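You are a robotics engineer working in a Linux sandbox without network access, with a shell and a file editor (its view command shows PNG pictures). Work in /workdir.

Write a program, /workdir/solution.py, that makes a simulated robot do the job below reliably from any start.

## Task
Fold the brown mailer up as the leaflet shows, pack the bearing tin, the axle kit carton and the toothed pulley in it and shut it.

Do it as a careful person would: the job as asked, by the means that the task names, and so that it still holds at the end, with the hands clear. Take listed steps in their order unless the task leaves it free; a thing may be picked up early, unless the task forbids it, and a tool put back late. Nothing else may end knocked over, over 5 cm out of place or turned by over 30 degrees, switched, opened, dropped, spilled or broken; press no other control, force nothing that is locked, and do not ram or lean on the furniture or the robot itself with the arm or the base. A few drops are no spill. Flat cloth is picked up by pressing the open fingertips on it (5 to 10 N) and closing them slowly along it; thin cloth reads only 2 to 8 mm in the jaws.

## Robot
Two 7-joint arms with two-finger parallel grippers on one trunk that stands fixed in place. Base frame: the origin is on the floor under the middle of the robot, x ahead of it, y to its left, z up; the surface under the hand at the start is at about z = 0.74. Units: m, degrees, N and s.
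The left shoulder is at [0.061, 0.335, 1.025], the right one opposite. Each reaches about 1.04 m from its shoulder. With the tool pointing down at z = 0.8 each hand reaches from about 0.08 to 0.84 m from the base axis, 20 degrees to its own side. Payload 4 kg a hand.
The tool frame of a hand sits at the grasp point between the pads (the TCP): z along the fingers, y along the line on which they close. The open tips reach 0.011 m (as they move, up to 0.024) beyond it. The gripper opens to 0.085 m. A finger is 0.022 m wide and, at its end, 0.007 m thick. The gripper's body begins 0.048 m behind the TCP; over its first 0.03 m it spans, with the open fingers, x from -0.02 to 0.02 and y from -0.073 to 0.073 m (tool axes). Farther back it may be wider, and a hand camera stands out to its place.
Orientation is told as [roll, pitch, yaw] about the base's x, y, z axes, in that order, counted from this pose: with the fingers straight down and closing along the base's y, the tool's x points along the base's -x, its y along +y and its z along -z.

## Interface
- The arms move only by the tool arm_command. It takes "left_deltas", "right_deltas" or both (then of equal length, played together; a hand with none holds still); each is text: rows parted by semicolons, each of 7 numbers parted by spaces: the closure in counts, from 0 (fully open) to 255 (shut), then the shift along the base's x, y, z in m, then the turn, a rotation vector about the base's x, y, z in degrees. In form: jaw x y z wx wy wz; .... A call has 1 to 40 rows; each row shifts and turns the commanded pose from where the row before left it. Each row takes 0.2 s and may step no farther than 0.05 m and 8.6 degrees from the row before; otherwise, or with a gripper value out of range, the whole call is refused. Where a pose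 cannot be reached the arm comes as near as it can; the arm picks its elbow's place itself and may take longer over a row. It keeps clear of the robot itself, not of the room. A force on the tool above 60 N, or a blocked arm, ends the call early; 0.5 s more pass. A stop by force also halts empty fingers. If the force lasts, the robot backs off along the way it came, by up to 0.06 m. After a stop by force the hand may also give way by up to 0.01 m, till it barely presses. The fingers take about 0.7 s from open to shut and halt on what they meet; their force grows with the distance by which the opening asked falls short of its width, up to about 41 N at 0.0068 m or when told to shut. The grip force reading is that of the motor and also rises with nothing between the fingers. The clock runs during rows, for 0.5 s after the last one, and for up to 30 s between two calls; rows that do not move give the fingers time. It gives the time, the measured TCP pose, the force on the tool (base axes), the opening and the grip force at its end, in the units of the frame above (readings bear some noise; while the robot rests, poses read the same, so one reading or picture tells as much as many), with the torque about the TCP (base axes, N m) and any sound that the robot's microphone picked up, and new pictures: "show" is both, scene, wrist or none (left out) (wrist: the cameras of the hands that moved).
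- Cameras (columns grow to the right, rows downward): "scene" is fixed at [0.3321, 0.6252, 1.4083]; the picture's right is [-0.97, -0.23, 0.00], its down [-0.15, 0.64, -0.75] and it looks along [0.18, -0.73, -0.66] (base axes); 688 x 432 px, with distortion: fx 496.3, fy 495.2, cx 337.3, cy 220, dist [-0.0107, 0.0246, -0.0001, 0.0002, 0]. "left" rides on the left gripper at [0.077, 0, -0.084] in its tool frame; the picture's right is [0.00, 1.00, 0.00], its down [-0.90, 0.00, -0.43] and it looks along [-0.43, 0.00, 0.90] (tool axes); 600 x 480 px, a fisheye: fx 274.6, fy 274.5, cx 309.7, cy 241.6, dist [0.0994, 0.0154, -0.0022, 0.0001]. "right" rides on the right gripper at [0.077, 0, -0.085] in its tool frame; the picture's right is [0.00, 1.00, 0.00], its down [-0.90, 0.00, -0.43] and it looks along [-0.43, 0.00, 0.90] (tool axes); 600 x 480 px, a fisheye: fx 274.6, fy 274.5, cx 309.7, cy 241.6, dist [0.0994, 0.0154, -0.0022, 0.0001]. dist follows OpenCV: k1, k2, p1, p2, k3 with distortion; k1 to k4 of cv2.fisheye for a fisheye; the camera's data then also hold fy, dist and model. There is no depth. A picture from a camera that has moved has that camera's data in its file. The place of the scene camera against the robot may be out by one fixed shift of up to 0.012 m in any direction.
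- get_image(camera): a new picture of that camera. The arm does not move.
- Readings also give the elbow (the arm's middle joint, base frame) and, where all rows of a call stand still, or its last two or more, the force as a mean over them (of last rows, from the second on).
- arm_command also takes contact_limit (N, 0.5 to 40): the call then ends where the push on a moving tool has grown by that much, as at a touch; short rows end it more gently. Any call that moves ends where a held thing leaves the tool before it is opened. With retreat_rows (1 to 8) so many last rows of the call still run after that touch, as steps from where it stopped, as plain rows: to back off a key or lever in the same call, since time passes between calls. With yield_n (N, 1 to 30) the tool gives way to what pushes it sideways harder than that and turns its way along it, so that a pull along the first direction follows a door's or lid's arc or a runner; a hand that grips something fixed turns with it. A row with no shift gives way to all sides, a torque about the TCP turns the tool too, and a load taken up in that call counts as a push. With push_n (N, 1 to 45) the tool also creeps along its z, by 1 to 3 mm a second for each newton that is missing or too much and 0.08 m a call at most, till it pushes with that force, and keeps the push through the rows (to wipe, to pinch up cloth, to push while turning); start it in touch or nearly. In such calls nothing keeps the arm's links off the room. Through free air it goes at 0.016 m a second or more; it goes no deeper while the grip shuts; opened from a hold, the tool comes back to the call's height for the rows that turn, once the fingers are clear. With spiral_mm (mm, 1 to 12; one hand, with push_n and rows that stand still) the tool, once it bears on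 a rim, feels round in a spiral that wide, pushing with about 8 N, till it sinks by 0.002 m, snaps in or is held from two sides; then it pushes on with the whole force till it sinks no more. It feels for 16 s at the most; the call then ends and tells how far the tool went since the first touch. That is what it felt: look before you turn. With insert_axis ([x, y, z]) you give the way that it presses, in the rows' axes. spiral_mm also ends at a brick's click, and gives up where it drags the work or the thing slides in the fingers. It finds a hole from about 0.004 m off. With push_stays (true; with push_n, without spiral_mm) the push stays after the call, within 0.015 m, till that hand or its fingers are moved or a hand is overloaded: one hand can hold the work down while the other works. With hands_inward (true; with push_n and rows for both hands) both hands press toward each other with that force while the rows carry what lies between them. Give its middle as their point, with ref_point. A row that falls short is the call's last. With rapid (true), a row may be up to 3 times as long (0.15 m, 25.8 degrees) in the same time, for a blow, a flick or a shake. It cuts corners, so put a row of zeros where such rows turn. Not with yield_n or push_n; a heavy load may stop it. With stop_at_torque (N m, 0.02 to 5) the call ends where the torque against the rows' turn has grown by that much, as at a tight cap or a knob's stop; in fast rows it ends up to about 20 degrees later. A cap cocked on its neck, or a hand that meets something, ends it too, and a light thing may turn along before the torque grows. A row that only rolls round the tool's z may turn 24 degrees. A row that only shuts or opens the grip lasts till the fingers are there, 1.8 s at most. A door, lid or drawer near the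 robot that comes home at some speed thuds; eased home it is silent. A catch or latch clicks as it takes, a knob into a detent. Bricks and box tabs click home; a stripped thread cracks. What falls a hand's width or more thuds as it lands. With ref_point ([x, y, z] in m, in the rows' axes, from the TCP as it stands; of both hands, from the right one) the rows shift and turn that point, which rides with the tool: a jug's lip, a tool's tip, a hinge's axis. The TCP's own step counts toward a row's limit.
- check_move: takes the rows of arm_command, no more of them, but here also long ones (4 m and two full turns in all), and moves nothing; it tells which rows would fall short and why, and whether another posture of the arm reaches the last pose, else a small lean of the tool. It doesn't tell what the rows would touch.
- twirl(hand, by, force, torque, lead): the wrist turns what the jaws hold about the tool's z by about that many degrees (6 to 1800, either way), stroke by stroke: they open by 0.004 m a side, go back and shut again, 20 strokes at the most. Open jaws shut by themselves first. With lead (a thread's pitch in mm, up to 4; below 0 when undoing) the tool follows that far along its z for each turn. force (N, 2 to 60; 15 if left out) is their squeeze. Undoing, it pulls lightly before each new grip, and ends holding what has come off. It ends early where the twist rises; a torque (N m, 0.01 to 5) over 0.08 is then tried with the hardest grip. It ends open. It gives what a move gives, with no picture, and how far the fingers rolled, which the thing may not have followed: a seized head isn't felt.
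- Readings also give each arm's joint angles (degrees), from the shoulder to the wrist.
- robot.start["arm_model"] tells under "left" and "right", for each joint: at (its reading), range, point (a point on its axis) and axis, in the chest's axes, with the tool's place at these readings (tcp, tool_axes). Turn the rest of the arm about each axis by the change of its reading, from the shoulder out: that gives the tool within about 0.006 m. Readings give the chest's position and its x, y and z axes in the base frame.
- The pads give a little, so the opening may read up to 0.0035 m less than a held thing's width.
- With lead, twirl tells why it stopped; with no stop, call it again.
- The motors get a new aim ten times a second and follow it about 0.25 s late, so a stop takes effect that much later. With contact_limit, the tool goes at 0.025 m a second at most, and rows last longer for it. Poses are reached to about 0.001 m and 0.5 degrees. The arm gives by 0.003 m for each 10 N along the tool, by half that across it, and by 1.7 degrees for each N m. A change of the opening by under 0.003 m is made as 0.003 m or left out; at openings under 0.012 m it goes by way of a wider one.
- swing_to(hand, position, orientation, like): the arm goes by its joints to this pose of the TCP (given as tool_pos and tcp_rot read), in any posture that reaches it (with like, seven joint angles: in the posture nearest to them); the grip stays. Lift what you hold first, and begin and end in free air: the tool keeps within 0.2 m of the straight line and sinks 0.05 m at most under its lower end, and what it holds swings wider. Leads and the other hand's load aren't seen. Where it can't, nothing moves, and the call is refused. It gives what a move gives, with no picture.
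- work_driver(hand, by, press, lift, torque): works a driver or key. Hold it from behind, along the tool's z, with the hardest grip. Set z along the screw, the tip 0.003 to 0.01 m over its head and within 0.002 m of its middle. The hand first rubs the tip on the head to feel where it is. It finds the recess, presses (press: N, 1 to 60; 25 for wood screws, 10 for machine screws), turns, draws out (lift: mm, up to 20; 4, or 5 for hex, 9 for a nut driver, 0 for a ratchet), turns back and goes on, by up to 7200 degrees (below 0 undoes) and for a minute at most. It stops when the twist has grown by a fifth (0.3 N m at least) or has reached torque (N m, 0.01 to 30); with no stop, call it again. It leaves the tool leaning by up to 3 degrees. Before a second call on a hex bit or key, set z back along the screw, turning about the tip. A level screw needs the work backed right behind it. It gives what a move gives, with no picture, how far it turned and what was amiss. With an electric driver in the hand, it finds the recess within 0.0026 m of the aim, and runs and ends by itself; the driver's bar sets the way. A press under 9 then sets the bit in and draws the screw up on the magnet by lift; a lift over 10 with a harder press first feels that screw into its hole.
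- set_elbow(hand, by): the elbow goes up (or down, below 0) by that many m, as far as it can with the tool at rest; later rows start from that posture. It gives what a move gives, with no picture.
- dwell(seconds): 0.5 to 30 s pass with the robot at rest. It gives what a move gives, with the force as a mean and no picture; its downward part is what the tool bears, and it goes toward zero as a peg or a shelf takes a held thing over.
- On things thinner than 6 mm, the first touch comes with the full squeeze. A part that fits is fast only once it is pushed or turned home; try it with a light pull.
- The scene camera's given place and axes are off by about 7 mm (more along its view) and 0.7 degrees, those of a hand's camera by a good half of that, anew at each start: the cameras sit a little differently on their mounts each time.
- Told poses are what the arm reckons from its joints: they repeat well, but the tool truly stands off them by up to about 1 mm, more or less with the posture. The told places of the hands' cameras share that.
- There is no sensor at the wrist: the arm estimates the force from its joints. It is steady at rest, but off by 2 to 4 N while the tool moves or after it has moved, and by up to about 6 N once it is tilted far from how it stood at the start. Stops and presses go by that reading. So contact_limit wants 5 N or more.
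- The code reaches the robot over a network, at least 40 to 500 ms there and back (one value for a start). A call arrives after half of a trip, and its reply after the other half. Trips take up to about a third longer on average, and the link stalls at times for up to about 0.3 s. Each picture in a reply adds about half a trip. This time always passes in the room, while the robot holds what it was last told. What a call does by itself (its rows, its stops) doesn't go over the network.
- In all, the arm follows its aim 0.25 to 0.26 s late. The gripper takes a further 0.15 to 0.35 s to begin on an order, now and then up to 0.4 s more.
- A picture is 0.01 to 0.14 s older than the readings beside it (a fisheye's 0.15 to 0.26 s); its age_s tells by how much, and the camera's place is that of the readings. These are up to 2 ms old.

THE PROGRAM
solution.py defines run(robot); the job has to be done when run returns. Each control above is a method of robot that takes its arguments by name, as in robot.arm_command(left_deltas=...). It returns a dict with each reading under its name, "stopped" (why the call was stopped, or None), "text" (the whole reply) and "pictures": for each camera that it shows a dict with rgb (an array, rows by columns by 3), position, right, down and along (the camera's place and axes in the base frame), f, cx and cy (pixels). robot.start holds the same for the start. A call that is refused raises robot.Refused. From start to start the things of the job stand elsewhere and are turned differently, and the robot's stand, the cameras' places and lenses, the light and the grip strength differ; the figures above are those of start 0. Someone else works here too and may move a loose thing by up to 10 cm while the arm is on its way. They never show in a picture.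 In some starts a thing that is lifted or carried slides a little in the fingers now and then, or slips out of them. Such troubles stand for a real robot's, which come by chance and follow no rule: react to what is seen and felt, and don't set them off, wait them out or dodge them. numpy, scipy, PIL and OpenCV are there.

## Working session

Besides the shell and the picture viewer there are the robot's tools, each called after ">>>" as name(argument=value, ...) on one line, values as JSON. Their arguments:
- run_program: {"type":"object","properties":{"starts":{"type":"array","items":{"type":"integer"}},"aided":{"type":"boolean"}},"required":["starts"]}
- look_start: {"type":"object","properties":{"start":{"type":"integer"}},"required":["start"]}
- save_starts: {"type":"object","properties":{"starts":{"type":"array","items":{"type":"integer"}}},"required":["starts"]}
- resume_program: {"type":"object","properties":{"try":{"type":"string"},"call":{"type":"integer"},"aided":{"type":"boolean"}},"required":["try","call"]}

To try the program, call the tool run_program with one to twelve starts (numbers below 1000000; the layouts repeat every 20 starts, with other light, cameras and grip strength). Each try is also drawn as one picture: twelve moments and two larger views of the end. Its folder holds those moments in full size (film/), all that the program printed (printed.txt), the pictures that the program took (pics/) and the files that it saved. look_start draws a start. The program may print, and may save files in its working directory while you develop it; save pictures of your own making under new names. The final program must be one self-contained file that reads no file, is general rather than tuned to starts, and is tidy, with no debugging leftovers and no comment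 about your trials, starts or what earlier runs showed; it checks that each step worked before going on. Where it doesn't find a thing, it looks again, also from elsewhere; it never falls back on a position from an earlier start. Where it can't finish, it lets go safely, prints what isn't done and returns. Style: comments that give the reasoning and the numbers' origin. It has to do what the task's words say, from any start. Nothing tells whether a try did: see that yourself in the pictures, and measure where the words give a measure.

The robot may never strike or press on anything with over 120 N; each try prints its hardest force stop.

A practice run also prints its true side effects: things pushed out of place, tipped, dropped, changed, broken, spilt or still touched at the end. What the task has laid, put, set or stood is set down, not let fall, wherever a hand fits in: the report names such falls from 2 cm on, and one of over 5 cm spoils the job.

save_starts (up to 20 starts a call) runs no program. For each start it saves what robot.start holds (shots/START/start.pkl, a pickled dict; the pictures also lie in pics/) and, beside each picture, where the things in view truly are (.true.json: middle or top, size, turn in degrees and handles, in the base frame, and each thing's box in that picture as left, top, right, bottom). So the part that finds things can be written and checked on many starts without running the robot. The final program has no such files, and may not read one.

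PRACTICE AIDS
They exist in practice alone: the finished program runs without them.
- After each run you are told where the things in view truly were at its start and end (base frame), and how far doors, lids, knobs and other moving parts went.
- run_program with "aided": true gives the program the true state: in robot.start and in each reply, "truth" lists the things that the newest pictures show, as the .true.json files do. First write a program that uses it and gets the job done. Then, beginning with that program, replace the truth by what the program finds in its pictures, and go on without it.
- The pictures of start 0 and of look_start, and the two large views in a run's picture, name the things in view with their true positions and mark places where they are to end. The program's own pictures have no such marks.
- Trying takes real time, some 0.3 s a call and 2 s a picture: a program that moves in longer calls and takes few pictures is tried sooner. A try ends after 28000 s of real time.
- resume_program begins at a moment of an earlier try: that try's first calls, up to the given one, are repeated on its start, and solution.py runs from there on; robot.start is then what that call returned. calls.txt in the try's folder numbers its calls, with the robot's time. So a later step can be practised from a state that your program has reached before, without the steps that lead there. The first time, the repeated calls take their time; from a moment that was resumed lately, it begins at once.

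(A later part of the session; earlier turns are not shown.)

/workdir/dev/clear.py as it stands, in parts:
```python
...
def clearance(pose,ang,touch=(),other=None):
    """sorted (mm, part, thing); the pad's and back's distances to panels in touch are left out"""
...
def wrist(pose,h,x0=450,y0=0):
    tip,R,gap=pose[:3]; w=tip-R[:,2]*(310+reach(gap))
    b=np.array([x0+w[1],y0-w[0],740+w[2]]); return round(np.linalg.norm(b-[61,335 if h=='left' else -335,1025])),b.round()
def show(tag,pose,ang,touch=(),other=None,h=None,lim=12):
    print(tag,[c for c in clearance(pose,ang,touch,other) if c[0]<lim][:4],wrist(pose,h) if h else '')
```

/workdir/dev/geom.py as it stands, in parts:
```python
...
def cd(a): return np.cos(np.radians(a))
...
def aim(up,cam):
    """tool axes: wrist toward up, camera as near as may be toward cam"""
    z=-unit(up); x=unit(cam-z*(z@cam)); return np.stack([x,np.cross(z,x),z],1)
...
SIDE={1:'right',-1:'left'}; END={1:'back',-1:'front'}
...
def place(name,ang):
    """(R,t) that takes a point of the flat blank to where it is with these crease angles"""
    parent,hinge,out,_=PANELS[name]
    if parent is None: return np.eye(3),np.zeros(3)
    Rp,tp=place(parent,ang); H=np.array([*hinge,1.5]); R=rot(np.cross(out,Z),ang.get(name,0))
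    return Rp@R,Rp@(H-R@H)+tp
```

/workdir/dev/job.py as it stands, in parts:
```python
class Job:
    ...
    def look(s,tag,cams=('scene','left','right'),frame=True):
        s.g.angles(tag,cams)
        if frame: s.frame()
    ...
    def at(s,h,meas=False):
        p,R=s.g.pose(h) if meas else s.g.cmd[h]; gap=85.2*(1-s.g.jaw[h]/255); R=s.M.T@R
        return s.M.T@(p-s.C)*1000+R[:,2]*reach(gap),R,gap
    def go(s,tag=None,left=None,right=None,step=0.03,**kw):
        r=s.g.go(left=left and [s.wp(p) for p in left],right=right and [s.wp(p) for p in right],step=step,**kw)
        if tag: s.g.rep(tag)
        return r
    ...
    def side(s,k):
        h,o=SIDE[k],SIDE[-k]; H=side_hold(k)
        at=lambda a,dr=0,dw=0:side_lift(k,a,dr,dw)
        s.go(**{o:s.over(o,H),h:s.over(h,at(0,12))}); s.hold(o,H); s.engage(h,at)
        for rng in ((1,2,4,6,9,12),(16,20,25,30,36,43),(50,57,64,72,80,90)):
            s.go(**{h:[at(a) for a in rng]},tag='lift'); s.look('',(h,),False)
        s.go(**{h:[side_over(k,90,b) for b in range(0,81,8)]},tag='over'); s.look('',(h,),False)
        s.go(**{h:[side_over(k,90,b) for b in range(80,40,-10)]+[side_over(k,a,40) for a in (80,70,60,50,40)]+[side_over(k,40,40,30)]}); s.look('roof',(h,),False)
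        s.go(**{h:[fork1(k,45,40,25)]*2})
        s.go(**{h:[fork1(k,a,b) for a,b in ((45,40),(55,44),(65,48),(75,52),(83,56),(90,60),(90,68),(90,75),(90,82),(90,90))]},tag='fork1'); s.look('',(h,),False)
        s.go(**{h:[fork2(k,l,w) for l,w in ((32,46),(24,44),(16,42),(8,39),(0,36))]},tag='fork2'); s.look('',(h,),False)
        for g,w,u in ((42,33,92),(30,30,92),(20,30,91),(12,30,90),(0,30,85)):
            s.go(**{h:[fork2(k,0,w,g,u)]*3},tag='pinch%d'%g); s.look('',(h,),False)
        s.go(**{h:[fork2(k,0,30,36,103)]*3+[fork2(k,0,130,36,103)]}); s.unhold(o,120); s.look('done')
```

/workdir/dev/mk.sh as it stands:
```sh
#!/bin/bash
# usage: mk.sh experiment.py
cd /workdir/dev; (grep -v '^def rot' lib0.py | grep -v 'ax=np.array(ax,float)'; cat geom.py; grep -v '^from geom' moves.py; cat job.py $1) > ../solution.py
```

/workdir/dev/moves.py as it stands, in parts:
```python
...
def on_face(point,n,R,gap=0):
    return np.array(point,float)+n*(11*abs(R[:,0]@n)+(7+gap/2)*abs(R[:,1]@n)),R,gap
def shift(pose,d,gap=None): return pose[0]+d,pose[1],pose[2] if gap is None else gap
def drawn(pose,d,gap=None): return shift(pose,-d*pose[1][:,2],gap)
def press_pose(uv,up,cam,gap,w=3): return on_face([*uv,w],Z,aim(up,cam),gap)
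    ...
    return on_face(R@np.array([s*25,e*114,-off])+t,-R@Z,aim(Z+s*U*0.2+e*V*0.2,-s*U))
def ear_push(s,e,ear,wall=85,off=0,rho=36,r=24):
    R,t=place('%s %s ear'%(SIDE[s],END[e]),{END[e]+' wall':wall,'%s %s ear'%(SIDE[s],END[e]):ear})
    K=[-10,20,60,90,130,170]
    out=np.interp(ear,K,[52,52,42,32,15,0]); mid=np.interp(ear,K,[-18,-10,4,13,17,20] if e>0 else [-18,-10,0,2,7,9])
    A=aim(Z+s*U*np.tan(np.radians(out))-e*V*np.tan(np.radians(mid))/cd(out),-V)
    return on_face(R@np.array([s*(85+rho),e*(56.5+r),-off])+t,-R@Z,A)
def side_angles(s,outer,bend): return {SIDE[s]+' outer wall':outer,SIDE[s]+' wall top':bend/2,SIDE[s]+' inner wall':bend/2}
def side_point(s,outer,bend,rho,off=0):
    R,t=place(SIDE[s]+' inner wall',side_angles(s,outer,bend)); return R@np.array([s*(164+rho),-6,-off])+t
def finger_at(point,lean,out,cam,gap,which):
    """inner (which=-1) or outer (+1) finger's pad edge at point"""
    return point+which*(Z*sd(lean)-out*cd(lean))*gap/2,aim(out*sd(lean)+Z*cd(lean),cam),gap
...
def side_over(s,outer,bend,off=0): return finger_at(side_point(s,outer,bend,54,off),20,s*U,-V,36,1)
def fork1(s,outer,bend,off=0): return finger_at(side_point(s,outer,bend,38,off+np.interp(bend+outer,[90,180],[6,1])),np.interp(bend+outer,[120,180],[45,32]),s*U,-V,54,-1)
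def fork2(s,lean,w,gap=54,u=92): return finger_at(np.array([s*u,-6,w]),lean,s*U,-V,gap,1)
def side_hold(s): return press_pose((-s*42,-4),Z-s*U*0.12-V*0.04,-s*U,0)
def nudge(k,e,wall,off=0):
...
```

>>> resume_program(try="018_start10", call=76, aided=true)

```text
start 10: the program ran to its end; ended at 397 s after 53 calls; force stops 0; side effects: none; picture: runs/020_start10/film.png
truly, at the start (base frame, m): brown mailer middle [0.463, 0.014, 0.741], turned -86.0 degrees; bearing tin middle [0.413, 0.363, 0.748], turned -91.0 degrees; brown mailer inside top [0.467, 0.015, 0.743], turned -86.0 degrees; axle kit carton middle [0.435, -0.304, 0.748], turned -79.0 degrees; toothed pulley middle [0.547, -0.26, 0.748], turned -85.0 degrees; brown mailer right inner wall middle [0.477, -0.183, 0.741], turned to 0.0 degrees (shut 90.0, open 0.0); brown mailer right wall top middle [0.474, -0.146, 0.741], turned to 0.0 degrees (shut 90.0, open 0.0); brown mailer left inner wall middle [0.448, 0.212, 0.741], turned to 0.0 degrees (shut 90.0, open 0.0); brown mailer right outer wall middle [0.472, -0.108, 0.741], turned to -0.0 degrees (shut 90.0, open 0.0); brown mailer left wall top middle [0.451, 0.175, 0.741], turned to 0.0 degrees (shut 90.0, open 0.0); brown mailer left outer wall middle [0.454, 0.137, 0.741], turned to -0.0 degrees (shut 90.0, open 0.0); brown mailer left back ear middle [0.544, 0.131, 0.741], turned to 0.0 degrees (shut 90.0, open 0.0); brown mailer right front ear middle [0.381, -0.102, 0.741], turned to -0.0 degrees (shut 90.0, open 0.0); brown mailer right back ear middle [0.56, -0.089, 0.741], turned to 0.0 degrees (shut 90.0, open 0.0); brown mailer left lid wing middle [0.635, 0.13, 0.741], turned to 0.0 degrees (shut 90.0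, open 0.0); brown mailer left front ear middle [0.365, 0.117, 0.741], turned to -0.0 degrees (shut 90.0, open 0.0)
truly, at the end (base frame, m): brown mailer middle [0.459, 0.009, 0.741], turned -84.0 degrees; bearing tin middle [0.413, 0.363, 0.748], turned -91.0 degrees; brown mailer inside top [0.463, 0.009, 0.743], turned -84.0 degrees; axle kit carton middle [0.435, -0.304, 0.748], turned -79.0 degrees; toothed pulley middle [0.547, -0.26, 0.748], turned -85.0 degrees; brown mailer right inner wall middle [0.472, -0.121, 0.834], turned to 1.5 degrees (shut 90.0, open 0.0); brown mailer right lid wing middle [0.538, -0.087, 0.865], turned to 0.3 degrees (shut 90.0, open 0.0); brown mailer lid middle [0.528, 0.016, 0.865], turned to 0.9 degrees (shut 90.0, open 0.0); brown mailer left lid wing middle [0.518, 0.118, 0.865], turned to 0.1 degrees (shut 90.0, open 0.0); brown mailer right wall top middle [0.473, -0.125, 0.797], turned to 46.1 degrees (shut 90.0, open 0.0); brown mailer tuck flap middle [0.536, 0.016, 0.95], turned to -0.0 degrees (shut 90.0, open 0.0); brown mailer right front ear middle [0.434, -0.077, 0.776], turned to 95.1 degrees (shut 90.0, open 0.0); brown mailer front wall middle [0.401, 0.003, 0.776], turned to 86.5 degrees (shut 90.0, open 0.0); brown mailer right back ear middle [0.503, -0.071, 0.777], turned to 92.7 degrees (shut 90.0, open 0.0); brown mailer right outer wall middle [0.471, -0.102, 0.767], turned to 48.3 degrees (shut 90.0, open 0.0); brown mailer back wall middle [0.519, 0.015, 0.776], turned to 83.8 degrees (shut 90.0, open 0.0)
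truly, parts that move: brown mailer right inner wall turns from 90 (shut) to 0 (open) degrees: 0 at the start, -0.5 to 14.1 on the way, 1.5 at the end; brown mailer right wall top turns from 90 (shut) to 0 (open) degrees: 0 at the start, 0 to 81.1 on the way, 46.1 at the end; brown mailer left inner wall turns from 90 (shut) to 0 (open) degrees: 0 at the start, 0 to 0.8 on the way, 0.7 at the end; brown mailer right outer wall turns from 90 (shut) to 0 (open) degrees: -0 at the start, -0 to 90.5 on the way, 48.3 at the end; brown mailer left wall top turns from 90 (shut) to 0 (open) degrees: 0 at the start, -0.7 to 0 on the way, -0.7 at the end; brown mailer left outer wall turns from 90 (shut) to 0 (open) degrees: -0 at the start, -0 to 0.3 on the way, 0.3 at the end; brown mailer left back ear turns from 90 (shut) to 0 (open) degrees: 0 at the start, -5.7 to 0 on the way, -5.6 at the end; brown mailer right front ear turns from 90 (shut) to 0 (open) degrees: -0 at the start, -0 to 95.3 on the way, 95.1 at the end
1 0.0] 0.1d F=[-3.0, 3.6, 19.9] g=0.0000 | r e=[0.0 -1.2 -0.2] 0.3d F=[0.1, -2.6, -0.5] g=0.0364
 BW=85 FW=87 LBE=-6 LFE=-8 LWT=-1 lid=1 RIW=10 ROW=32 RWT=11 | M ([0.46, 0.009, 0.741], -84.0, 0)
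lift t=366.6 | l e=[0.3 -0.1 0.0] 0.2d F=[-3.0, 3.3, 20.4] g=0.0000 | r e=[0.1 -0.8 -0.8] 0.2d F=[-0.7, -3.0, 0.5] g=0.0360
 BW=85 FW=87 LBE=-6 LFE=-8 LWT=-1 lid=1 RIW=6 ROW=83 RWT=7 | M ([0.46, 0.009, 0.741], -84.0, 0)
over t=369.9 | l e=[0.4 0.2 0.0] 0.9d F=[-3.0, 5.0, 19.4] g=0.0000 | r e=[2.3 -4.7 5.9] 0.8d F=[1.5, -9.8, 14.7] g=0.0368
 BW=85 FW=87 LBE=-6 LFE=-8 lid=1 RFE=95 RIW=13 ROW=90 RWT=57 | M ([0.46, 0.009, 0.741], -84.0, 0)
roof BW=85 FW=87 LBE=-6 LFE=-8 LWT=-1 lid=1 RIW=1 ROW=46 RWT=27 | M ([0.46, 0.009, 0.741], -84.0, 0)
fork1 t=378.3 | l e=[0.7 -0.3 0.0] 0.4d F=[-3.1, 3.1, 18.7] g=0.0000 | r e=[1.4 0.8 11.8] 0.6d F=[-3.5, -4.7, 26.7] g=0.0664
 BW=84 FW=87 LBE=-6 LFE=-8 RBE=93 RFE=95 RIW=1 ROW=86 RWT=27 | M ([0.46, 0.009, 0.741], -84.0, 0)
fork2 t=381.2 | l e=[0.8 -0.2 0.0] 0.5d F=[-3.6, 3.0, 18.7] g=0.0000 | r e=[1.2 0.3 6.9] 0.7d F=[-1.4, -2.0, 12.8] g=0.0709
 BW=84 FW=87 LBE=-6 LFE=-8 RBE=93 RFE=95 RIW=14 ROW=84 RWT=62 | M ([0.46, 0.009, 0.741], -84.0, 0)
pinch42 t=383.0 | l e=[0.8 -0.3 0.0] 0.4d F=[-3.3, 3.0, 18.8] g=0.0000 | r e=[1.3 -0.1 6.3] 0.8d F=[1.1, 0.0, 12.9] g=0.0712
 BW=84 FW=87 LBE=-6 LFE=-8 RBE=93 RFE=95 RIW=14 ROW=79 RWT=68 | M ([0.46, 0.009, 0.741], -84.0, 0)
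pinch30 t=384.8 | l e=[0.8 -0.3 0.0] 0.5d F=[-3.3, 3.1, 18.8] g=0.0000 | r e=[1.2 -1.1 6.2] 0.9d F=[-0.7, -3.1, 12.9] g=0.0712
 BW=84 FW=87 LBE=-6 LFE=-8 RBE=93 RFE=95 RIW=14 ROW=73 RWT=75 | M ([0.46, 0.009, 0.741], -84.0, 0)
pinch20 t=386.5 | l e=[0.9 -0.4 0.0] 0.4d F=[-3.4, 3.0, 18.9] g=0.0000 | r e=[1.5 -1.2 4.2] 0.7d F=[0.9, -3.0, 9.7] g=0.0709
 BW=84 FW=87 LBE=-6 LFE=-8 RBE=93 RFE=95 RIW=14 ROW=69 RWT=78 | M ([0.46, 0.009, 0.741], -84.0, 0)
pinch12 t=388.3 | l e=[0.9 -0.4 0.0] 0.4d F=[-3.3, 3.0, 18.8] g=0.0000 | r e=[1.4 -0.5 3.2] 0.7d F=[0.8, -2.5, 6.9] g=0.0709
 BW=84 FW=87 LBE=-6 LFE=-8 RBE=93 RFE=95 RIW=14 ROW=67 RWT=80 | M ([0.46, 0.009, 0.741], -84.0, 0)
pinch0 t=390.1 | l e=[0.9 -0.4 0.0] 0.4d F=[-3.3, 3.1, 18.9] g=0.0000 | r e=[1.5 -0.6 3.1] 0.7d F=[0.2, -2.0, 5.5] g=0.0709
 BW=84 FW=87 LBE=-6 LFE=-8 RBE=93 RFE=95 RIW=14 ROW=66 RWT=81 | M ([0.46, 0.009, 0.741], -84.0, 0)
  stopped: stopped in row 6 (right hand): the held thing left the tool; the commanded pose is now the
done BW=84 FW=86 lid=1 RBE=93 RFE=95 RIW=2 ROW=48 RWT=46 | M ([0.459, 0.009, 0.741], -84.0, 0)
```

```bash
cd /workdir; head -16 runs/020_start10/printed.txt | cut -c1-150; ls runs/020_start10/pics | grep png | tr '\n' ' '; cat > dev/sheet.py <<'EOF'
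import sys,cv2,numpy as np
out,cols,sc=sys.argv[1],int(sys.argv[2]),float(sys.argv[3])
ims=[]
for p in sys.argv[4:]:
    a=cv2.imread(p); a=cv2.resize(a,(int(600*sc),int(a.shape[0]*600*sc/a.shape[1])),interpolation=cv2.INTER_AREA)
    b=np.zeros((int(480*sc),int(600*sc),3),np.uint8); b[:a.shape[0]]=a[:b.shape[0]]
    cv2.putText(b,p.split('/')[-1][:-4],(3,14),0,0.45,(0,255,255),1); ims.append(b)
while len(ims)%cols: ims.append(ims[0]*0)
cv2.imwrite(out,np.vstack([np.hstack(ims[i:i+cols]) for i in range(0,len(ims),cols)]))
EOF
```

```text
hold t=320.4 | l e=[0.0 0.0 0.0] 0.0d F=[-4.1, 5.8, 20.2] g=0.0855 | r e=[-0.3 0.0 0.2] 0.1d F=[-0.8, 0.7, -0.3] g=0.0000
push t=326.2 | l e=[0.3 -0.2 0.0] 0.1d F=[-3.0, 4.5, 19.8] g=0.0855 | r e=[-0.3 -0.6 0.0] 0.3d F=[-1.0, 0.4, -2.3] g=0.0000
top BW=69 FW=92 LBE=-6 LFE=-8 LIW=1 RBE=93 RFE=95 | M ([0.459, 0.01, 0.742], -84.0, 0)
rest BW=69 FW=87 LBE=-6 LFE=-8 LIW=1 RBE=93 RFE=95 | M ([0.459, 0.01, 0.742], -84.0, 0)
push t=337.0 | l e=[0.5 -0.4 0.0] 0.1d F=[-2.6, 4.1, 19.7] g=0.0855 | r e=[0.4 -1.0 -0.2] 0.3d F=[2.0, -0.1, 0.1] g=0.0000
top BW=92 FW=87 LBE=-6 LFE=-8 LIW=1 LWT=-1 lid=1 | M ([0.459, 0.01, 0.742], -84.0, 0)
rest BW=85 FW=87 LBE=-6 LFE=-8 LIW=1 LWT=-1 lid=1 | M ([0.459, 0.01, 0.742], -84.0, 0)
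 BW=85 FW=87 LBE=-6 LFE=-8 LIW=1 LWT=-1 lid=1 | M ([0.459, 0.009, 0.742], -84.0, 0)
hold t=356.2 | l e=[0.0 0.0 0.0] 0.0d F=[-4.7, 3.7, 20.7] g=0.0000 | r e=[0.2 -1.4 -0.3] 0.2d F=[1.2, 1.0, -0.8] g=0.0360
edge t=359.7 | l e=[0.1 0.0 0.1] 0.2d F=[-3.4, 2.4, 18.4] g=0.0000 | r e=[0.9 -4.9 1.2] 0.6d F=[0.0, -7.5, 6.8] g=0.0372
lift t=361.7 | l e=[0.2 0.0 0.1] 0.1d F=[-3.3, 2.5, 18.3] g=0.0000 | r e=[0.6 -3.4 -0.8] 0.5d F=[-1.8, -3.7, -0.8] g=0.0368
 BW=85 FW=87 LBE=-6 LFE=-8 LWT=-1 lid=1 RFE=95 RIW=7 ROW=4 RWT=8 | M ([0.46, 0.009, 0.741], -84.0, 0)
lift t=364.1 | l e=[0.2 -0.1 0.0] 0.1d F=[-3.0, 3.6, 19.9] g=0.0000 | r e=[0.0 -1.2 -0.2] 0.3d F=[0.1, -2.6, -0.5] g=0.0364
 BW=85 FW=87 LBE=-6 LFE=-8 LWT=-1 lid=1 RIW=10 ROW=32 RWT=11 | M ([0.46, 0.009, 0.741], -84.0, 0)
lift t=366.6 | l e=[0.3 -0.1 0.0] 0.2d F=[-3.0, 3.3, 20.4] g=0.0000 | r e=[0.1 -0.8 -0.8] 0.2d F=[-0.7, -3.0, 0.5] g=0.0360
 BW=85 FW=87 LBE=-6 LFE=-8 LWT=-1 lid=1 RIW=6 ROW=83 RWT=7 | M ([0.46, 0.009, 0.741], -84.0, 0)
100_right.png 106_left.png 108_left.png 112_left.png 114_left.png 117_scene.png 118_left.png 119_right.png 125_right.png 128_right.png 130_right.png 132_right.png 134_right.png 137_right.png 139_right.png 141_right.png 144_right.png 146_right.png 148_right.png 150_right.png 154_scene.png 155_left.png 156_right.png 
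```

```bash
cd /workdir; p=runs/020_start10/pics; python3 dev/sheet.py dev/v/a.png 3 0.75 $p/{130,132,134,137,139,154}_*.png
```

```text
(no output)
```

View /workdir/dev/v/a.png

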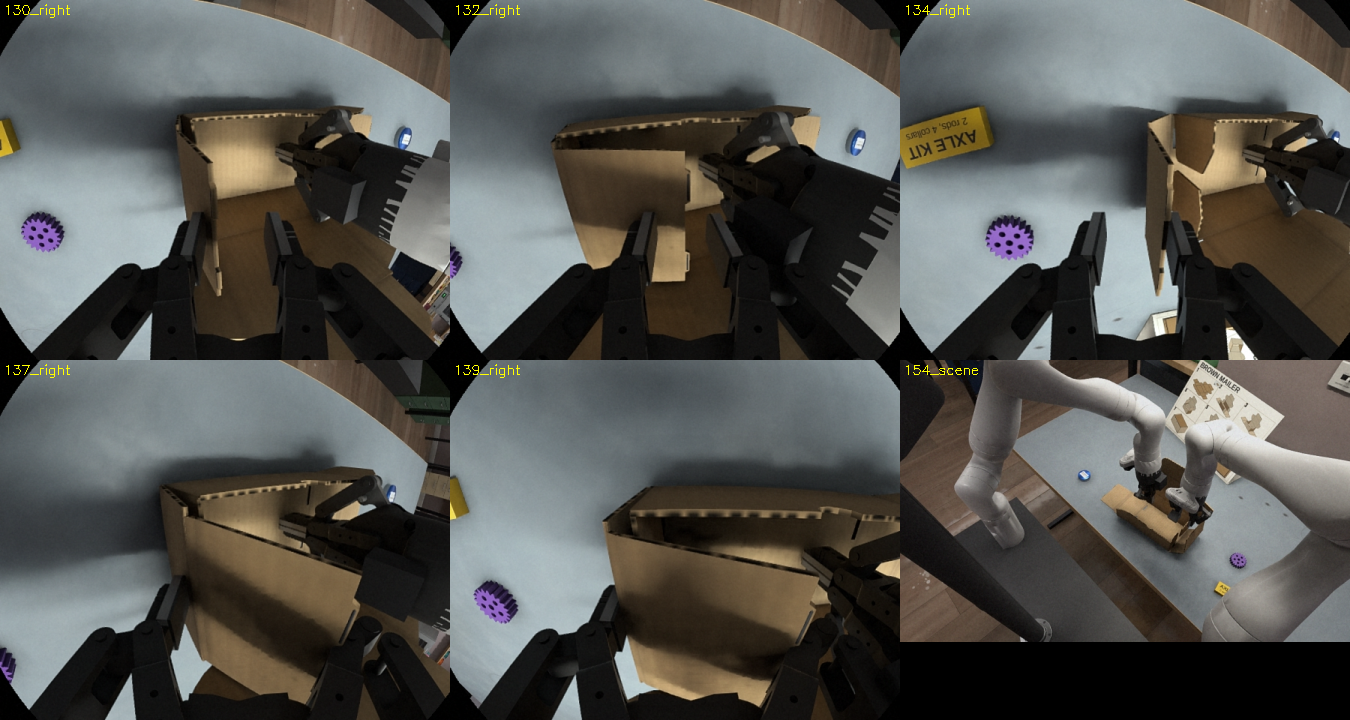

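```bash
cd /workdir
python3 - <<'EOF'
s=open('dev/moves.py').read()
a=s.index('def side_angles'); b=s.index('def side_point')
s=s[:a]+'''def side_angles(s,outer,bend):
    inner=np.interp(bend,[0,26,103,180],[0,13,13,90])
    return {SIDE[s]+' outer wall':outer,SIDE[s]+' wall top':bend-inner,SIDE[s]+' inner wall':inner}
'''+s[b:]
a=s.index('def fork1'); b=s.index('def fork2')
s=s[:a]+'''def fork1(s,outer,bend,off=0): return finger_at(side_point(s,outer,bend,np.interp(outer+bend,[100,180],[46,38]),off+np.interp(bend+outer,[50,100,180],[9,7,1])),np.interp(bend+outer,[40,100,140,180],[68,55,42,32]),s*U,-V,54,-1)
'''+s[b:]
s=s.replace("press_pose((-s*42,-4),Z-s*U*0.12-V*0.04,-s*U,0)","press_pose((-s*30,-4),Z-s*U*0.3-V*0.04,-s*U,0)")
open('dev/moves.py','w').write(s)
s=open('dev/job.py').read()
a=s.index("        s.go(**{h:[side_over(k,90,b) for b in range(0,81,8)]"); b=s.index("        s.go(**{h:[fork2(k,l,w)")
s=s[:a]+'''        s.go(**{h:[at(a) for a in (82,74,66,58,50)]+[at(42,6),at(36,25),shift(at(36,25),k*70*U)]}); s.look('roof',(h,),False)
        s.go(**{h:[drawn(fork1(k,34,0),50)]*2+[fork1(k,34,0)]})
        for seq in (((40,2),(47,5),(54,8),(61,10),(68,12),(75,13),(82,14),(89,15)),((90,25),(90,35),(90,45),(90,55),(90,65)),((90,75),(90,83),(90,90))):
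            s.go(**{h:[fork1(k,a,b) for a,b in seq]},tag='fork1'); s.look('',(h,),False)
'''+s[b:]
open('dev/job.py','w').write(s)
EOF
cd dev; python3 - <<'EOF'
from clear import *; from moves import *
s=1;H=side_hold(s)
base={'back wall':86,'front wall':86,**{'%s %s ear'%(a,b):90 for a in ('left','right') for b in ('front','back')}}
show('hold',H,{**base,**side_angles(-1,90,180)},('base',),None,'left')
t=('right inner wall','table')
for a,b in ((34,0),(48,5),(70,12),(89,15),(90,45),(90,65),(90,90)): p=fork1(s,a,b); show('fork %d %d %s'%(a,b,p[0]+p[1][:,1]*27*np.sign(p[1][0,1])),p,{**base,**side_angles(s,a,b)},t,H,'right',lim=20)
for l,w,g,b in ((16,42,54,112),(0,36,54,130)): show('fork2 %d'%l,fork2(s,l,w,g,92 if g>10 else 90),{**base,**side_angles(s,90,b)},t+('right outer wall','right wall top','right front ear','right back ear'),H,'right',lim=20)
EOF
cd ..; cat > dev/e9.py <<'EOF'
def run(robot):
    J=Job(robot); J.side(1)
EOF
dev/mk.sh e9.py; grep -n get_image runs/020_start10/calls.txt | sed -n '22,36p' | tr '\n' ';'
```

```text
hold [(3.0, 'pad', 'table'), (4.3, 'link', 'front wall'), (8.9, 'link', 'lid'), (9.8, 'link', 'left inner wall')] (429, array([ 433.,  126., 1066.]))
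fork 34 0 [215.29  -6.    10.78] [(-0.9, 'link', 'table'), (8.7, 'foll', 'right inner wall')] (440, array([ 444., -511.,  900.]))
fork 48 5 [197.37  -6.    39.42] [(15.2, 'foll', 'right inner wall')] (420, array([ 444., -486.,  943.]))
fork 70 12 [156.95  -6.    70.87] [] (394, array([ 444., -426., 1005.]))
fork 89 15 [117.64  -6.    79.86] [] (385, array([ 444., -368., 1037.]))
fork 90 45 [97.94 -6.   73.13] [(8.5, 'pad', 'right outer wall'), (8.5, 'pad', 'right wall top'), (16.4, 'pad', 'right front ear'), (16.7, 'box', 'right lid wing')] (387, array([ 444., -306., 1071.]))
fork 90 65 [90.57 -6.   62.27] [(0.8, 'pad', 'right outer wall'), (4.7, 'pad', 'right front ear'), (5.4, 'pad', 'right wall top'), (8.2, 'pad', 'right back ear')] (392, array([ 444., -274., 1078.]))
fork 90 90 [89.57 -6.   45.89] [(-0.2, 'pad', 'right outer wall'), (3.1, 'pad', 'right front ear'), (4.2, 'pad', 'right back ear'), (11.9, 'box', 'right lid wing')] (398, array([ 444., -242., 1080.]))
fork2 16 [(12.3, 'box', 'right lid wing'), (13.0, 'box', 'lid'), (13.4, 'foll', 'right outer wall'), (13.4, 'foll', 'right wall top')] (430, array([ 444., -157., 1107.]))
fork2 0 [(4.7, 'link', 'other'), (5.2, 'foll', 'right outer wall'), (5.2, 'foll', 'right wall top'), (9.4, 'foll', 'right front ear')] (476, array([ 444.,  -65., 1106.]))
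66:66 285.6 s get_image;69:69 296.6 s get_image;72:72 312.2 s get_image;74:74 314.4 s get_image;75:75 314.8 s get_image;76:76 315.2 s get_image;82:82 326.5 s get_image;84:84 329.4 s get_image;87:87 337.3 s get_image;89:89 339.4 s get_image;92:92 344.0 s get_image;93:93 344.4 s get_image;94:94 344.8 s get_image;100:100 361.9 s get_image;102:102 364.3 s get_image;
```

```bash
cd /workdir; sed -i 's/\[68,55,42,32\]),s\*U,-V,54,-1)/[62,55,42,32]),s*U,-V,57,-1)/; s/def fork2(s,lean,w,gap=54,u=92)/def fork2(s,lean,w,gap=57,u=92)/' dev/moves.py; sed -i 's/\[drawn(fork1(k,34,0),50)\]\*2+\[fork1(k,34,0)\]/[drawn(fork1(k,40,0),45)]*2+[fork1(k,40,0)]/' dev/job.py; dev/mk.sh e9.py
```

```text
(no output)
```

>>> resume_program(try="020_start10", call=94, aided=true)

```text
start 10: the program ran to its end; ended at 399 s after 36 calls; force stops 0; side effects: none; picture: runs/021_start10/film.png
truly, at the start (base frame, m): brown mailer middle [0.463, 0.014, 0.741], turned -86.0 degrees; bearing tin middle [0.413, 0.363, 0.748], turned -91.0 degrees; brown mailer inside top [0.467, 0.015, 0.743], turned -86.0 degrees; axle kit carton middle [0.435, -0.304, 0.748], turned -79.0 degrees; toothed pulley middle [0.547, -0.26, 0.748], turned -85.0 degrees; brown mailer right inner wall middle [0.477, -0.183, 0.741], turned to 0.0 degrees (shut 90.0, open 0.0); brown mailer right wall top middle [0.474, -0.146, 0.741], turned to 0.0 degrees (shut 90.0, open 0.0); brown mailer left inner wall middle [0.448, 0.212, 0.741], turned to 0.0 degrees (shut 90.0, open 0.0); brown mailer right outer wall middle [0.472, -0.108, 0.741], turned to -0.0 degrees (shut 90.0, open 0.0); brown mailer left wall top middle [0.451, 0.175, 0.741], turned to 0.0 degrees (shut 90.0, open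 0.0); brown mailer left outer wall middle [0.454, 0.137, 0.741], turned to -0.0 degrees (shut 90.0, open 0.0); brown mailer left back ear middle [0.544, 0.131, 0.741], turned to 0.0 degrees (shut 90.0, open 0.0); brown mailer right front ear middle [0.381, -0.102, 0.741], turned to -0.0 degrees (shut 90.0, open 0.0); brown mailer right back ear middle [0.56, -0.089, 0.741], turned to 0.0 degrees (shut 90.0, open 0.0); brown mailer left lid wing middle [0.635, 0.13, 0.741], turned to 0.0 degrees (shut 90.0, open 0.0); brown mailer left front ear middle [0.365, 0.117, 0.741], turned to -0.0 degrees (shut 90.0, open 0.0)
truly, at the end (base frame, m): brown mailer middle [0.461, 0.007, 0.741], turned -84.0 degrees; bearing tin middle [0.413, 0.363, 0.748], turned -91.0 degrees; brown mailer inside top [0.465, 0.008, 0.743], turned -84.0 degrees; axle kit carton middle [0.435, -0.304, 0.748], turned -79.0 degrees; toothed pulley middle [0.547, -0.26, 0.748], turned -85.0 degrees; brown mailer right wall top middle [0.471, -0.078, 0.811], turned to 78.7 degrees (shut 90.0, open 0.0); brown mailer right lid wing middle [0.539, -0.087, 0.865], turned to 0.3 degrees (shut 90.0, open 0.0); brown mailer lid middle [0.528, 0.015, 0.865], turned to 0.9 degrees (shut 90.0, open 0.0); brown mailer left lid wing middle [0.516, 0.117, 0.865], turned to 0.1 degrees (shut 90.0, open 0.0); brown mailer tuck flap middle [0.534, 0.015, 0.95], turned to -0.0 degrees (shut 90.0, open 0.0); brown mailer right inner wall middle [0.47, -0.074, 0.778], turned to 100.6 degrees (shut 90.0, open 0.0); brown mailer right outer wall middle [0.471, -0.081, 0.776], turned to 89.7 degrees (shut 90.0, open 0.0); brown mailer right front ear middle [0.437, -0.081, 0.776], turned to 89.5 degrees (shut 90.0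, open 0.0); brown mailer front wall middle [0.403, 0.0, 0.776], turned to 86.4 degrees (shut 90.0, open 0.0); brown mailer right back ear middle [0.505, -0.074, 0.777], turned to 89.5 degrees (shut 90.0, open 0.0); brown mailer back wall middle [0.52, 0.014, 0.776], turned to 84.7 degrees (shut 90.0, open 0.0)
truly, parts that move: brown mailer right inner wall turns from 90 (shut) to 0 (open) degrees: 0 at the start, 0 to 108.8 on the way, 100.6 at the end; brown mailer right wall top turns from 90 (shut) to 0 (open) degrees: 0 at the start, 0 to 96.7 on the way, 78.7 at the end; brown mailer left inner wall turns from 90 (shut) to 0 (open) degrees: 0 at the start, 0 to 0.8 on the way, 0.7 at the end; brown mailer right outer wall turns from 90 (shut) to 0 (open) degrees: -0 at the start, -0 to 90.6 on the way, 89.7 at the end; brown mailer left wall top turns from 90 (shut) to 0 (open) degrees: 0 at the start, -0.7 to 0 on the way, -0.7 at the end; brown mailer left outer wall turns from 90 (shut) to 0 (open) degrees: -0 at the start, -0 to 0.1 on the way, 0.1 at the end; brown mailer left back ear turns from 90 (shut) to 0 (open) degrees: 0 at the start, -5.7 to 0 on the way, -5.6 at the end; brown mailer right front ear turns from 90 (shut) to 0 (open) degrees: -0 at the start, -0 to 95.2 on the way, 89.5 at the end
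E=93 RFE=95 RIW=11 ROW=31 RWT=12 | M ([0.46, 0.009, 0.741], -84.0, 0)
lift t=366.5 | l e=[0.2 -0.3 0.0] 0.1d F=[-4.2, 4.1, 19.6] g=0.0000 | r e=[0.1 -0.1 -0.2] 0.2d F=[0.5, -2.3, 1.2] g=0.0360
 BW=84 FW=87 LBE=-6 LFE=-8 lid=1 RBE=93 RFE=95 RIW=9 RWT=24 | M ([0.46, 0.009, 0.741], -84.0, 0)
roof BW=84 FW=87 LBE=-6 LFE=-8 LWT=-1 lid=1 RBE=93 RFE=95 RIW=2 | M ([0.46, 0.009, 0.741], -84.0, 0)
fork1 t=375.0 | l e=[0.6 -0.4 0.1] 0.2d F=[-3.9, 3.6, 19.4] g=0.0000 | r e=[-0.3 0.3 -0.1] 0.3d F=[-1.7, -1.0, -0.2] g=0.0568
 BW=84 FW=87 LBE=-6 LFE=-8 RBE=93 RFE=95 RIW=5 ROW=84 RWT=18 | M ([0.46, 0.009, 0.741], -84.0, 0)
fork1 t=377.2 | l e=[0.6 -0.4 0.1] 0.3d F=[-4.0, 4.0, 20.1] g=0.0000 | r e=[0.8 -0.2 -0.1] 0.2d F=[-2.6, -0.8, 3.0] g=0.0568
 BW=84 FW=87 LBE=-6 LFE=-8 RBE=93 RFE=95 RIW=13 ROW=91 RWT=47 | M ([0.46, 0.009, 0.741], -84.0, 0)
fork1 t=379.0 | l e=[0.7 -0.5 0.1] 0.3d F=[-3.7, 3.6, 19.5] g=0.0000 | r e=[0.6 -0.2 1.1] 0.2d F=[-0.1, 1.6, 2.8] g=0.0572
 BW=84 FW=87 LBE=-6 LFE=-8 RBE=93 RFE=95 RIW=12 ROW=89 RWT=76 | M ([0.46, 0.009, 0.741], -84.0, 0)
fork2 t=381.9 | l e=[0.7 -0.6 0.1] 0.3d F=[-3.6, 3.6, 19.6] g=0.0000 | r e=[0.3 1.0 0.4] 0.2d F=[-0.2, 1.6, 0.2] g=0.0572
 BW=85 FW=87 LBE=-6 LFE=-8 RBE=92 RFE=95 RIW=33 ROW=90 RWT=93 | M ([0.46, 0.009, 0.741], -84.0, 0)
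pinch42 t=384.2 | l e=[0.9 -0.8 0.1] 0.3d F=[-3.4, 3.2, 19.2] g=0.0000 | r e=[0.4 0.4 0.2] 0.2d F=[-0.2, 2.1, -1.7] g=0.0424
 BW=85 FW=86 LBE=-6 LFE=-8 RBE=89 RFE=91 RIW=43 ROW=89 RWT=95 | M ([0.46, 0.008, 0.741], -84.0, 0)
pinch30 t=386.0 | l e=[0.9 -0.8 0.1] 0.3d F=[-3.2, 3.1, 19.2] g=0.0000 | r e=[0.0 0.8 0.4] 0.3d F=[2.6, 2.3, -0.6] g=0.0308
 BW=86 FW=86 LBE=-6 LFE=-8 RBE=89 RFE=89 RIW=55 ROW=89 RWT=96 | M ([0.46, 0.008, 0.741], -84.0, 0)
pinch20 t=387.8 | l e=[1.0 -0.9 0.1] 0.3d F=[-3.1, 2.8, 19.0] g=0.0000 | r e=[-0.2 0.6 -0.6] 0.2d F=[-1.5, 1.5, -3.0] g=0.0224
 BW=86 FW=86 LBE=-6 LFE=-8 RBE=90 RFE=89 RIW=66 ROW=89 RWT=97 | M ([0.46, 0.008, 0.741], -84.0, 0)
pinch12 t=390.3 | l e=[1.7 -2.3 0.0] 0.4d F=[-2.5, 2.4, 20.1] g=0.0000 | r e=[0.9 0.1 1.0] 0.7d F=[0.1, 0.2, 0.2] g=0.0179
 BW=85 FW=86 LBE=-6 LFE=-8 RBE=89 RFE=89 RIW=85 ROW=89 RWT=83 | M ([0.461, 0.007, 0.741], -84.0, 0)
pinch0 t=392.7 | l e=[1.7 -2.3 0.0] 0.5d F=[-2.5, 2.5, 20.0] g=0.0000 | r e=[0.9 -2.1 2.1] 0.4d F=[1.4, -3.2, 4.5] g=0.0092
 BW=85 FW=86 LBE=-6 LFE=-8 RBE=90 RFE=90 RIW=109 ROW=90 RWT=71 | M ([0.461, 0.007, 0.741], -84.0, 0)
done BW=85 FW=86 lid=1 RBE=90 RFE=90 RIW=101 ROW=90 RWT=79 | M ([0.461, 0.007, 0.741], -84.0, 0)
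```

```bash
cd /workdir; grep -i -n "click\|sound" runs/021_start10/printed.txt | head
python3 - <<'EOF'
s=open('dev/moves.py').read()
a=s.index('def ear_push'); b=s.index('def side_angles')
s=s[:a]+'''def ear_push(s,e,ear,wall=80,off=0,r=24):
    R,t=place('%s %s ear'%(SIDE[s],END[e]),{END[e]+' wall':wall,'%s %s ear'%(SIDE[s],END[e]):ear})
    K=[-10,20,45,65,90,130,170]
    out=np.interp(ear,K,[62,62,58,48,34,15,0] if e>0 else [20,20,20,20,20,12,0])
    mid=np.interp(ear,K,[-14,-8,3,10,14,17,20] if e>0 else [-24,-20,-10,-4,2,7,9])
    A=aim(Z+s*U*np.tan(np.radians(out))-e*V*np.tan(np.radians(mid))/cd(out),-V)
    rho=np.interp(ear,[45,90],[41,36])
    return on_face(R@np.array([s*(85+rho),e*(56.5+r),-off])+t,-R@Z,A)
def flap_hold(s): return press_pose((-s*195,0),Z-0.45*s*U,s*U,85)
'''+s[b:]
open('dev/moves.py','w').write(s)
EOF
cd dev; python3 - <<'EOF'
from clear import *; from moves import *
H=flap_hold(1)
for w in (60,90,115,145): show('hold %d'%w,H,{'back wall':w},('left inner wall','table'),None,'left',20)
for e in (1,-1):
    ear='right %s ear'%END[e]
    for a in (-10,0,20,40,60,75,90,110,130,150,168):
        c=[]
        for w in (68,78,88):
            base={'back wall':w,'front wall':w,'right %s ear'%END[-e]:96 if e<0 else 0}
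            c.append([x for x in clearance(ear_push(1,e,a),{**base,ear:a},(ear,),H) if x[2]!=ear or w==78][0])
        print(a,c,wrist(ear_push(1,e,a),'right')[0])
EOF
```

```text
hold 60 [] (389, array([ 450.,  327., 1040.]))
hold 90 [] (389, array([ 450.,  327., 1040.]))
hold 115 [(1.7, 'cam', 'left lid wing')] (389, array([ 450.,  327., 1040.]))
hold 145 [] (389, array([ 450.,  327., 1040.]))
-10 [(9.5, 'link', 'table'), (9.0, 'foll', 'right back ear'), (9.5, 'link', 'table')] 566
0 [(11.1, 'link', 'table'), (11.1, 'foll', 'right back ear'), (11.1, 'link', 'table')] 549
20 [(14.5, 'link', 'table'), (14.5, 'link', 'table'), (14.5, 'link', 'table')] 513
40 [(18.8, 'back', 'right outer wall'), (18.5, 'foll', 'right back ear'), (18.8, 'back', 'right outer wall')] 443
60 [(20.6, 'pad', 'right outer wall'), (17.7, 'foll', 'right back ear'), (20.6, 'pad', 'right outer wall')] 378
75 [(21.6, 'pad', 'right outer wall'), (15.5, 'foll', 'right back ear'), (21.6, 'pad', 'right outer wall')] 350
90 [(22.3, 'pad', 'right outer wall'), (12.7, 'foll', 'right back ear'), (2.1, 'box', 'right lid wing')] 339
110 [(23.0, 'pad', 'base'), (10.4, 'foll', 'right back ear'), (5.9, 'box', 'right lid wing')] 348
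130 [(23.4, 'pad', 'base'), (10.0, 'foll', 'right back ear'), (7.3, 'box', 'right lid wing')] 369
150 [(20.1, 'cam', 'front wall'), (11.0, 'foll', 'right back ear'), (4.3, 'box', 'right lid wing')] 396
168 [(14.3, 'pad', 'back wall'), (9.4, 'pad', 'back wall'), (-0.5, 'box', 'lid')] 426
-10 [(15.1, 'pad', 'table'), (2.3, 'foll', 'right front ear'), (15.1, 'pad', 'table')] 205
0 [(16.6, 'pad', 'table'), (1.6, 'foll', 'right front ear'), (16.6, 'pad', 'table')] 216
20 [(19.4, 'pad', 'table'), (2.8, 'foll', 'right front ear'), (19.4, 'pad', 'table')] 240
40 [(20.3, 'pad', 'right outer wall'), (3.2, 'foll', 'right front ear'), (20.3, 'pad', 'right outer wall')] 296
60 [(23.6, 'pad', 'right outer wall'), (4.0, 'foll', 'right front ear'), (18.9, 'foll', 'front wall')] 345
75 [(25.3, 'pad', 'right outer wall'), (4.6, 'foll', 'right front ear'), (17.7, 'foll', 'front wall')] 375
90 [(25.6, 'pad', 'right outer wall'), (2.4, 'foll', 'right front ear'), (17.8, 'link', 'front wall')] 401
110 [(23.6, 'pad', 'right back ear'), (3.0, 'foll', 'right front ear'), (14.8, 'foll', 'right back ear')] 428
130 [(24.8, 'pad', 'right back ear'), (4.8, 'foll', 'right front ear'), (11.0, 'box', 'right lid wing')] 454
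150 [(23.0, 'pad', 'front wall'), (5.8, 'foll', 'right front ear'), (13.0, 'link', 'front wall')] 476
168 [(13.9, 'pad', 'front wall'), (7.4, 'foll', 'right front ear'), (4.5, 'pad', 'front wall')] 493
```

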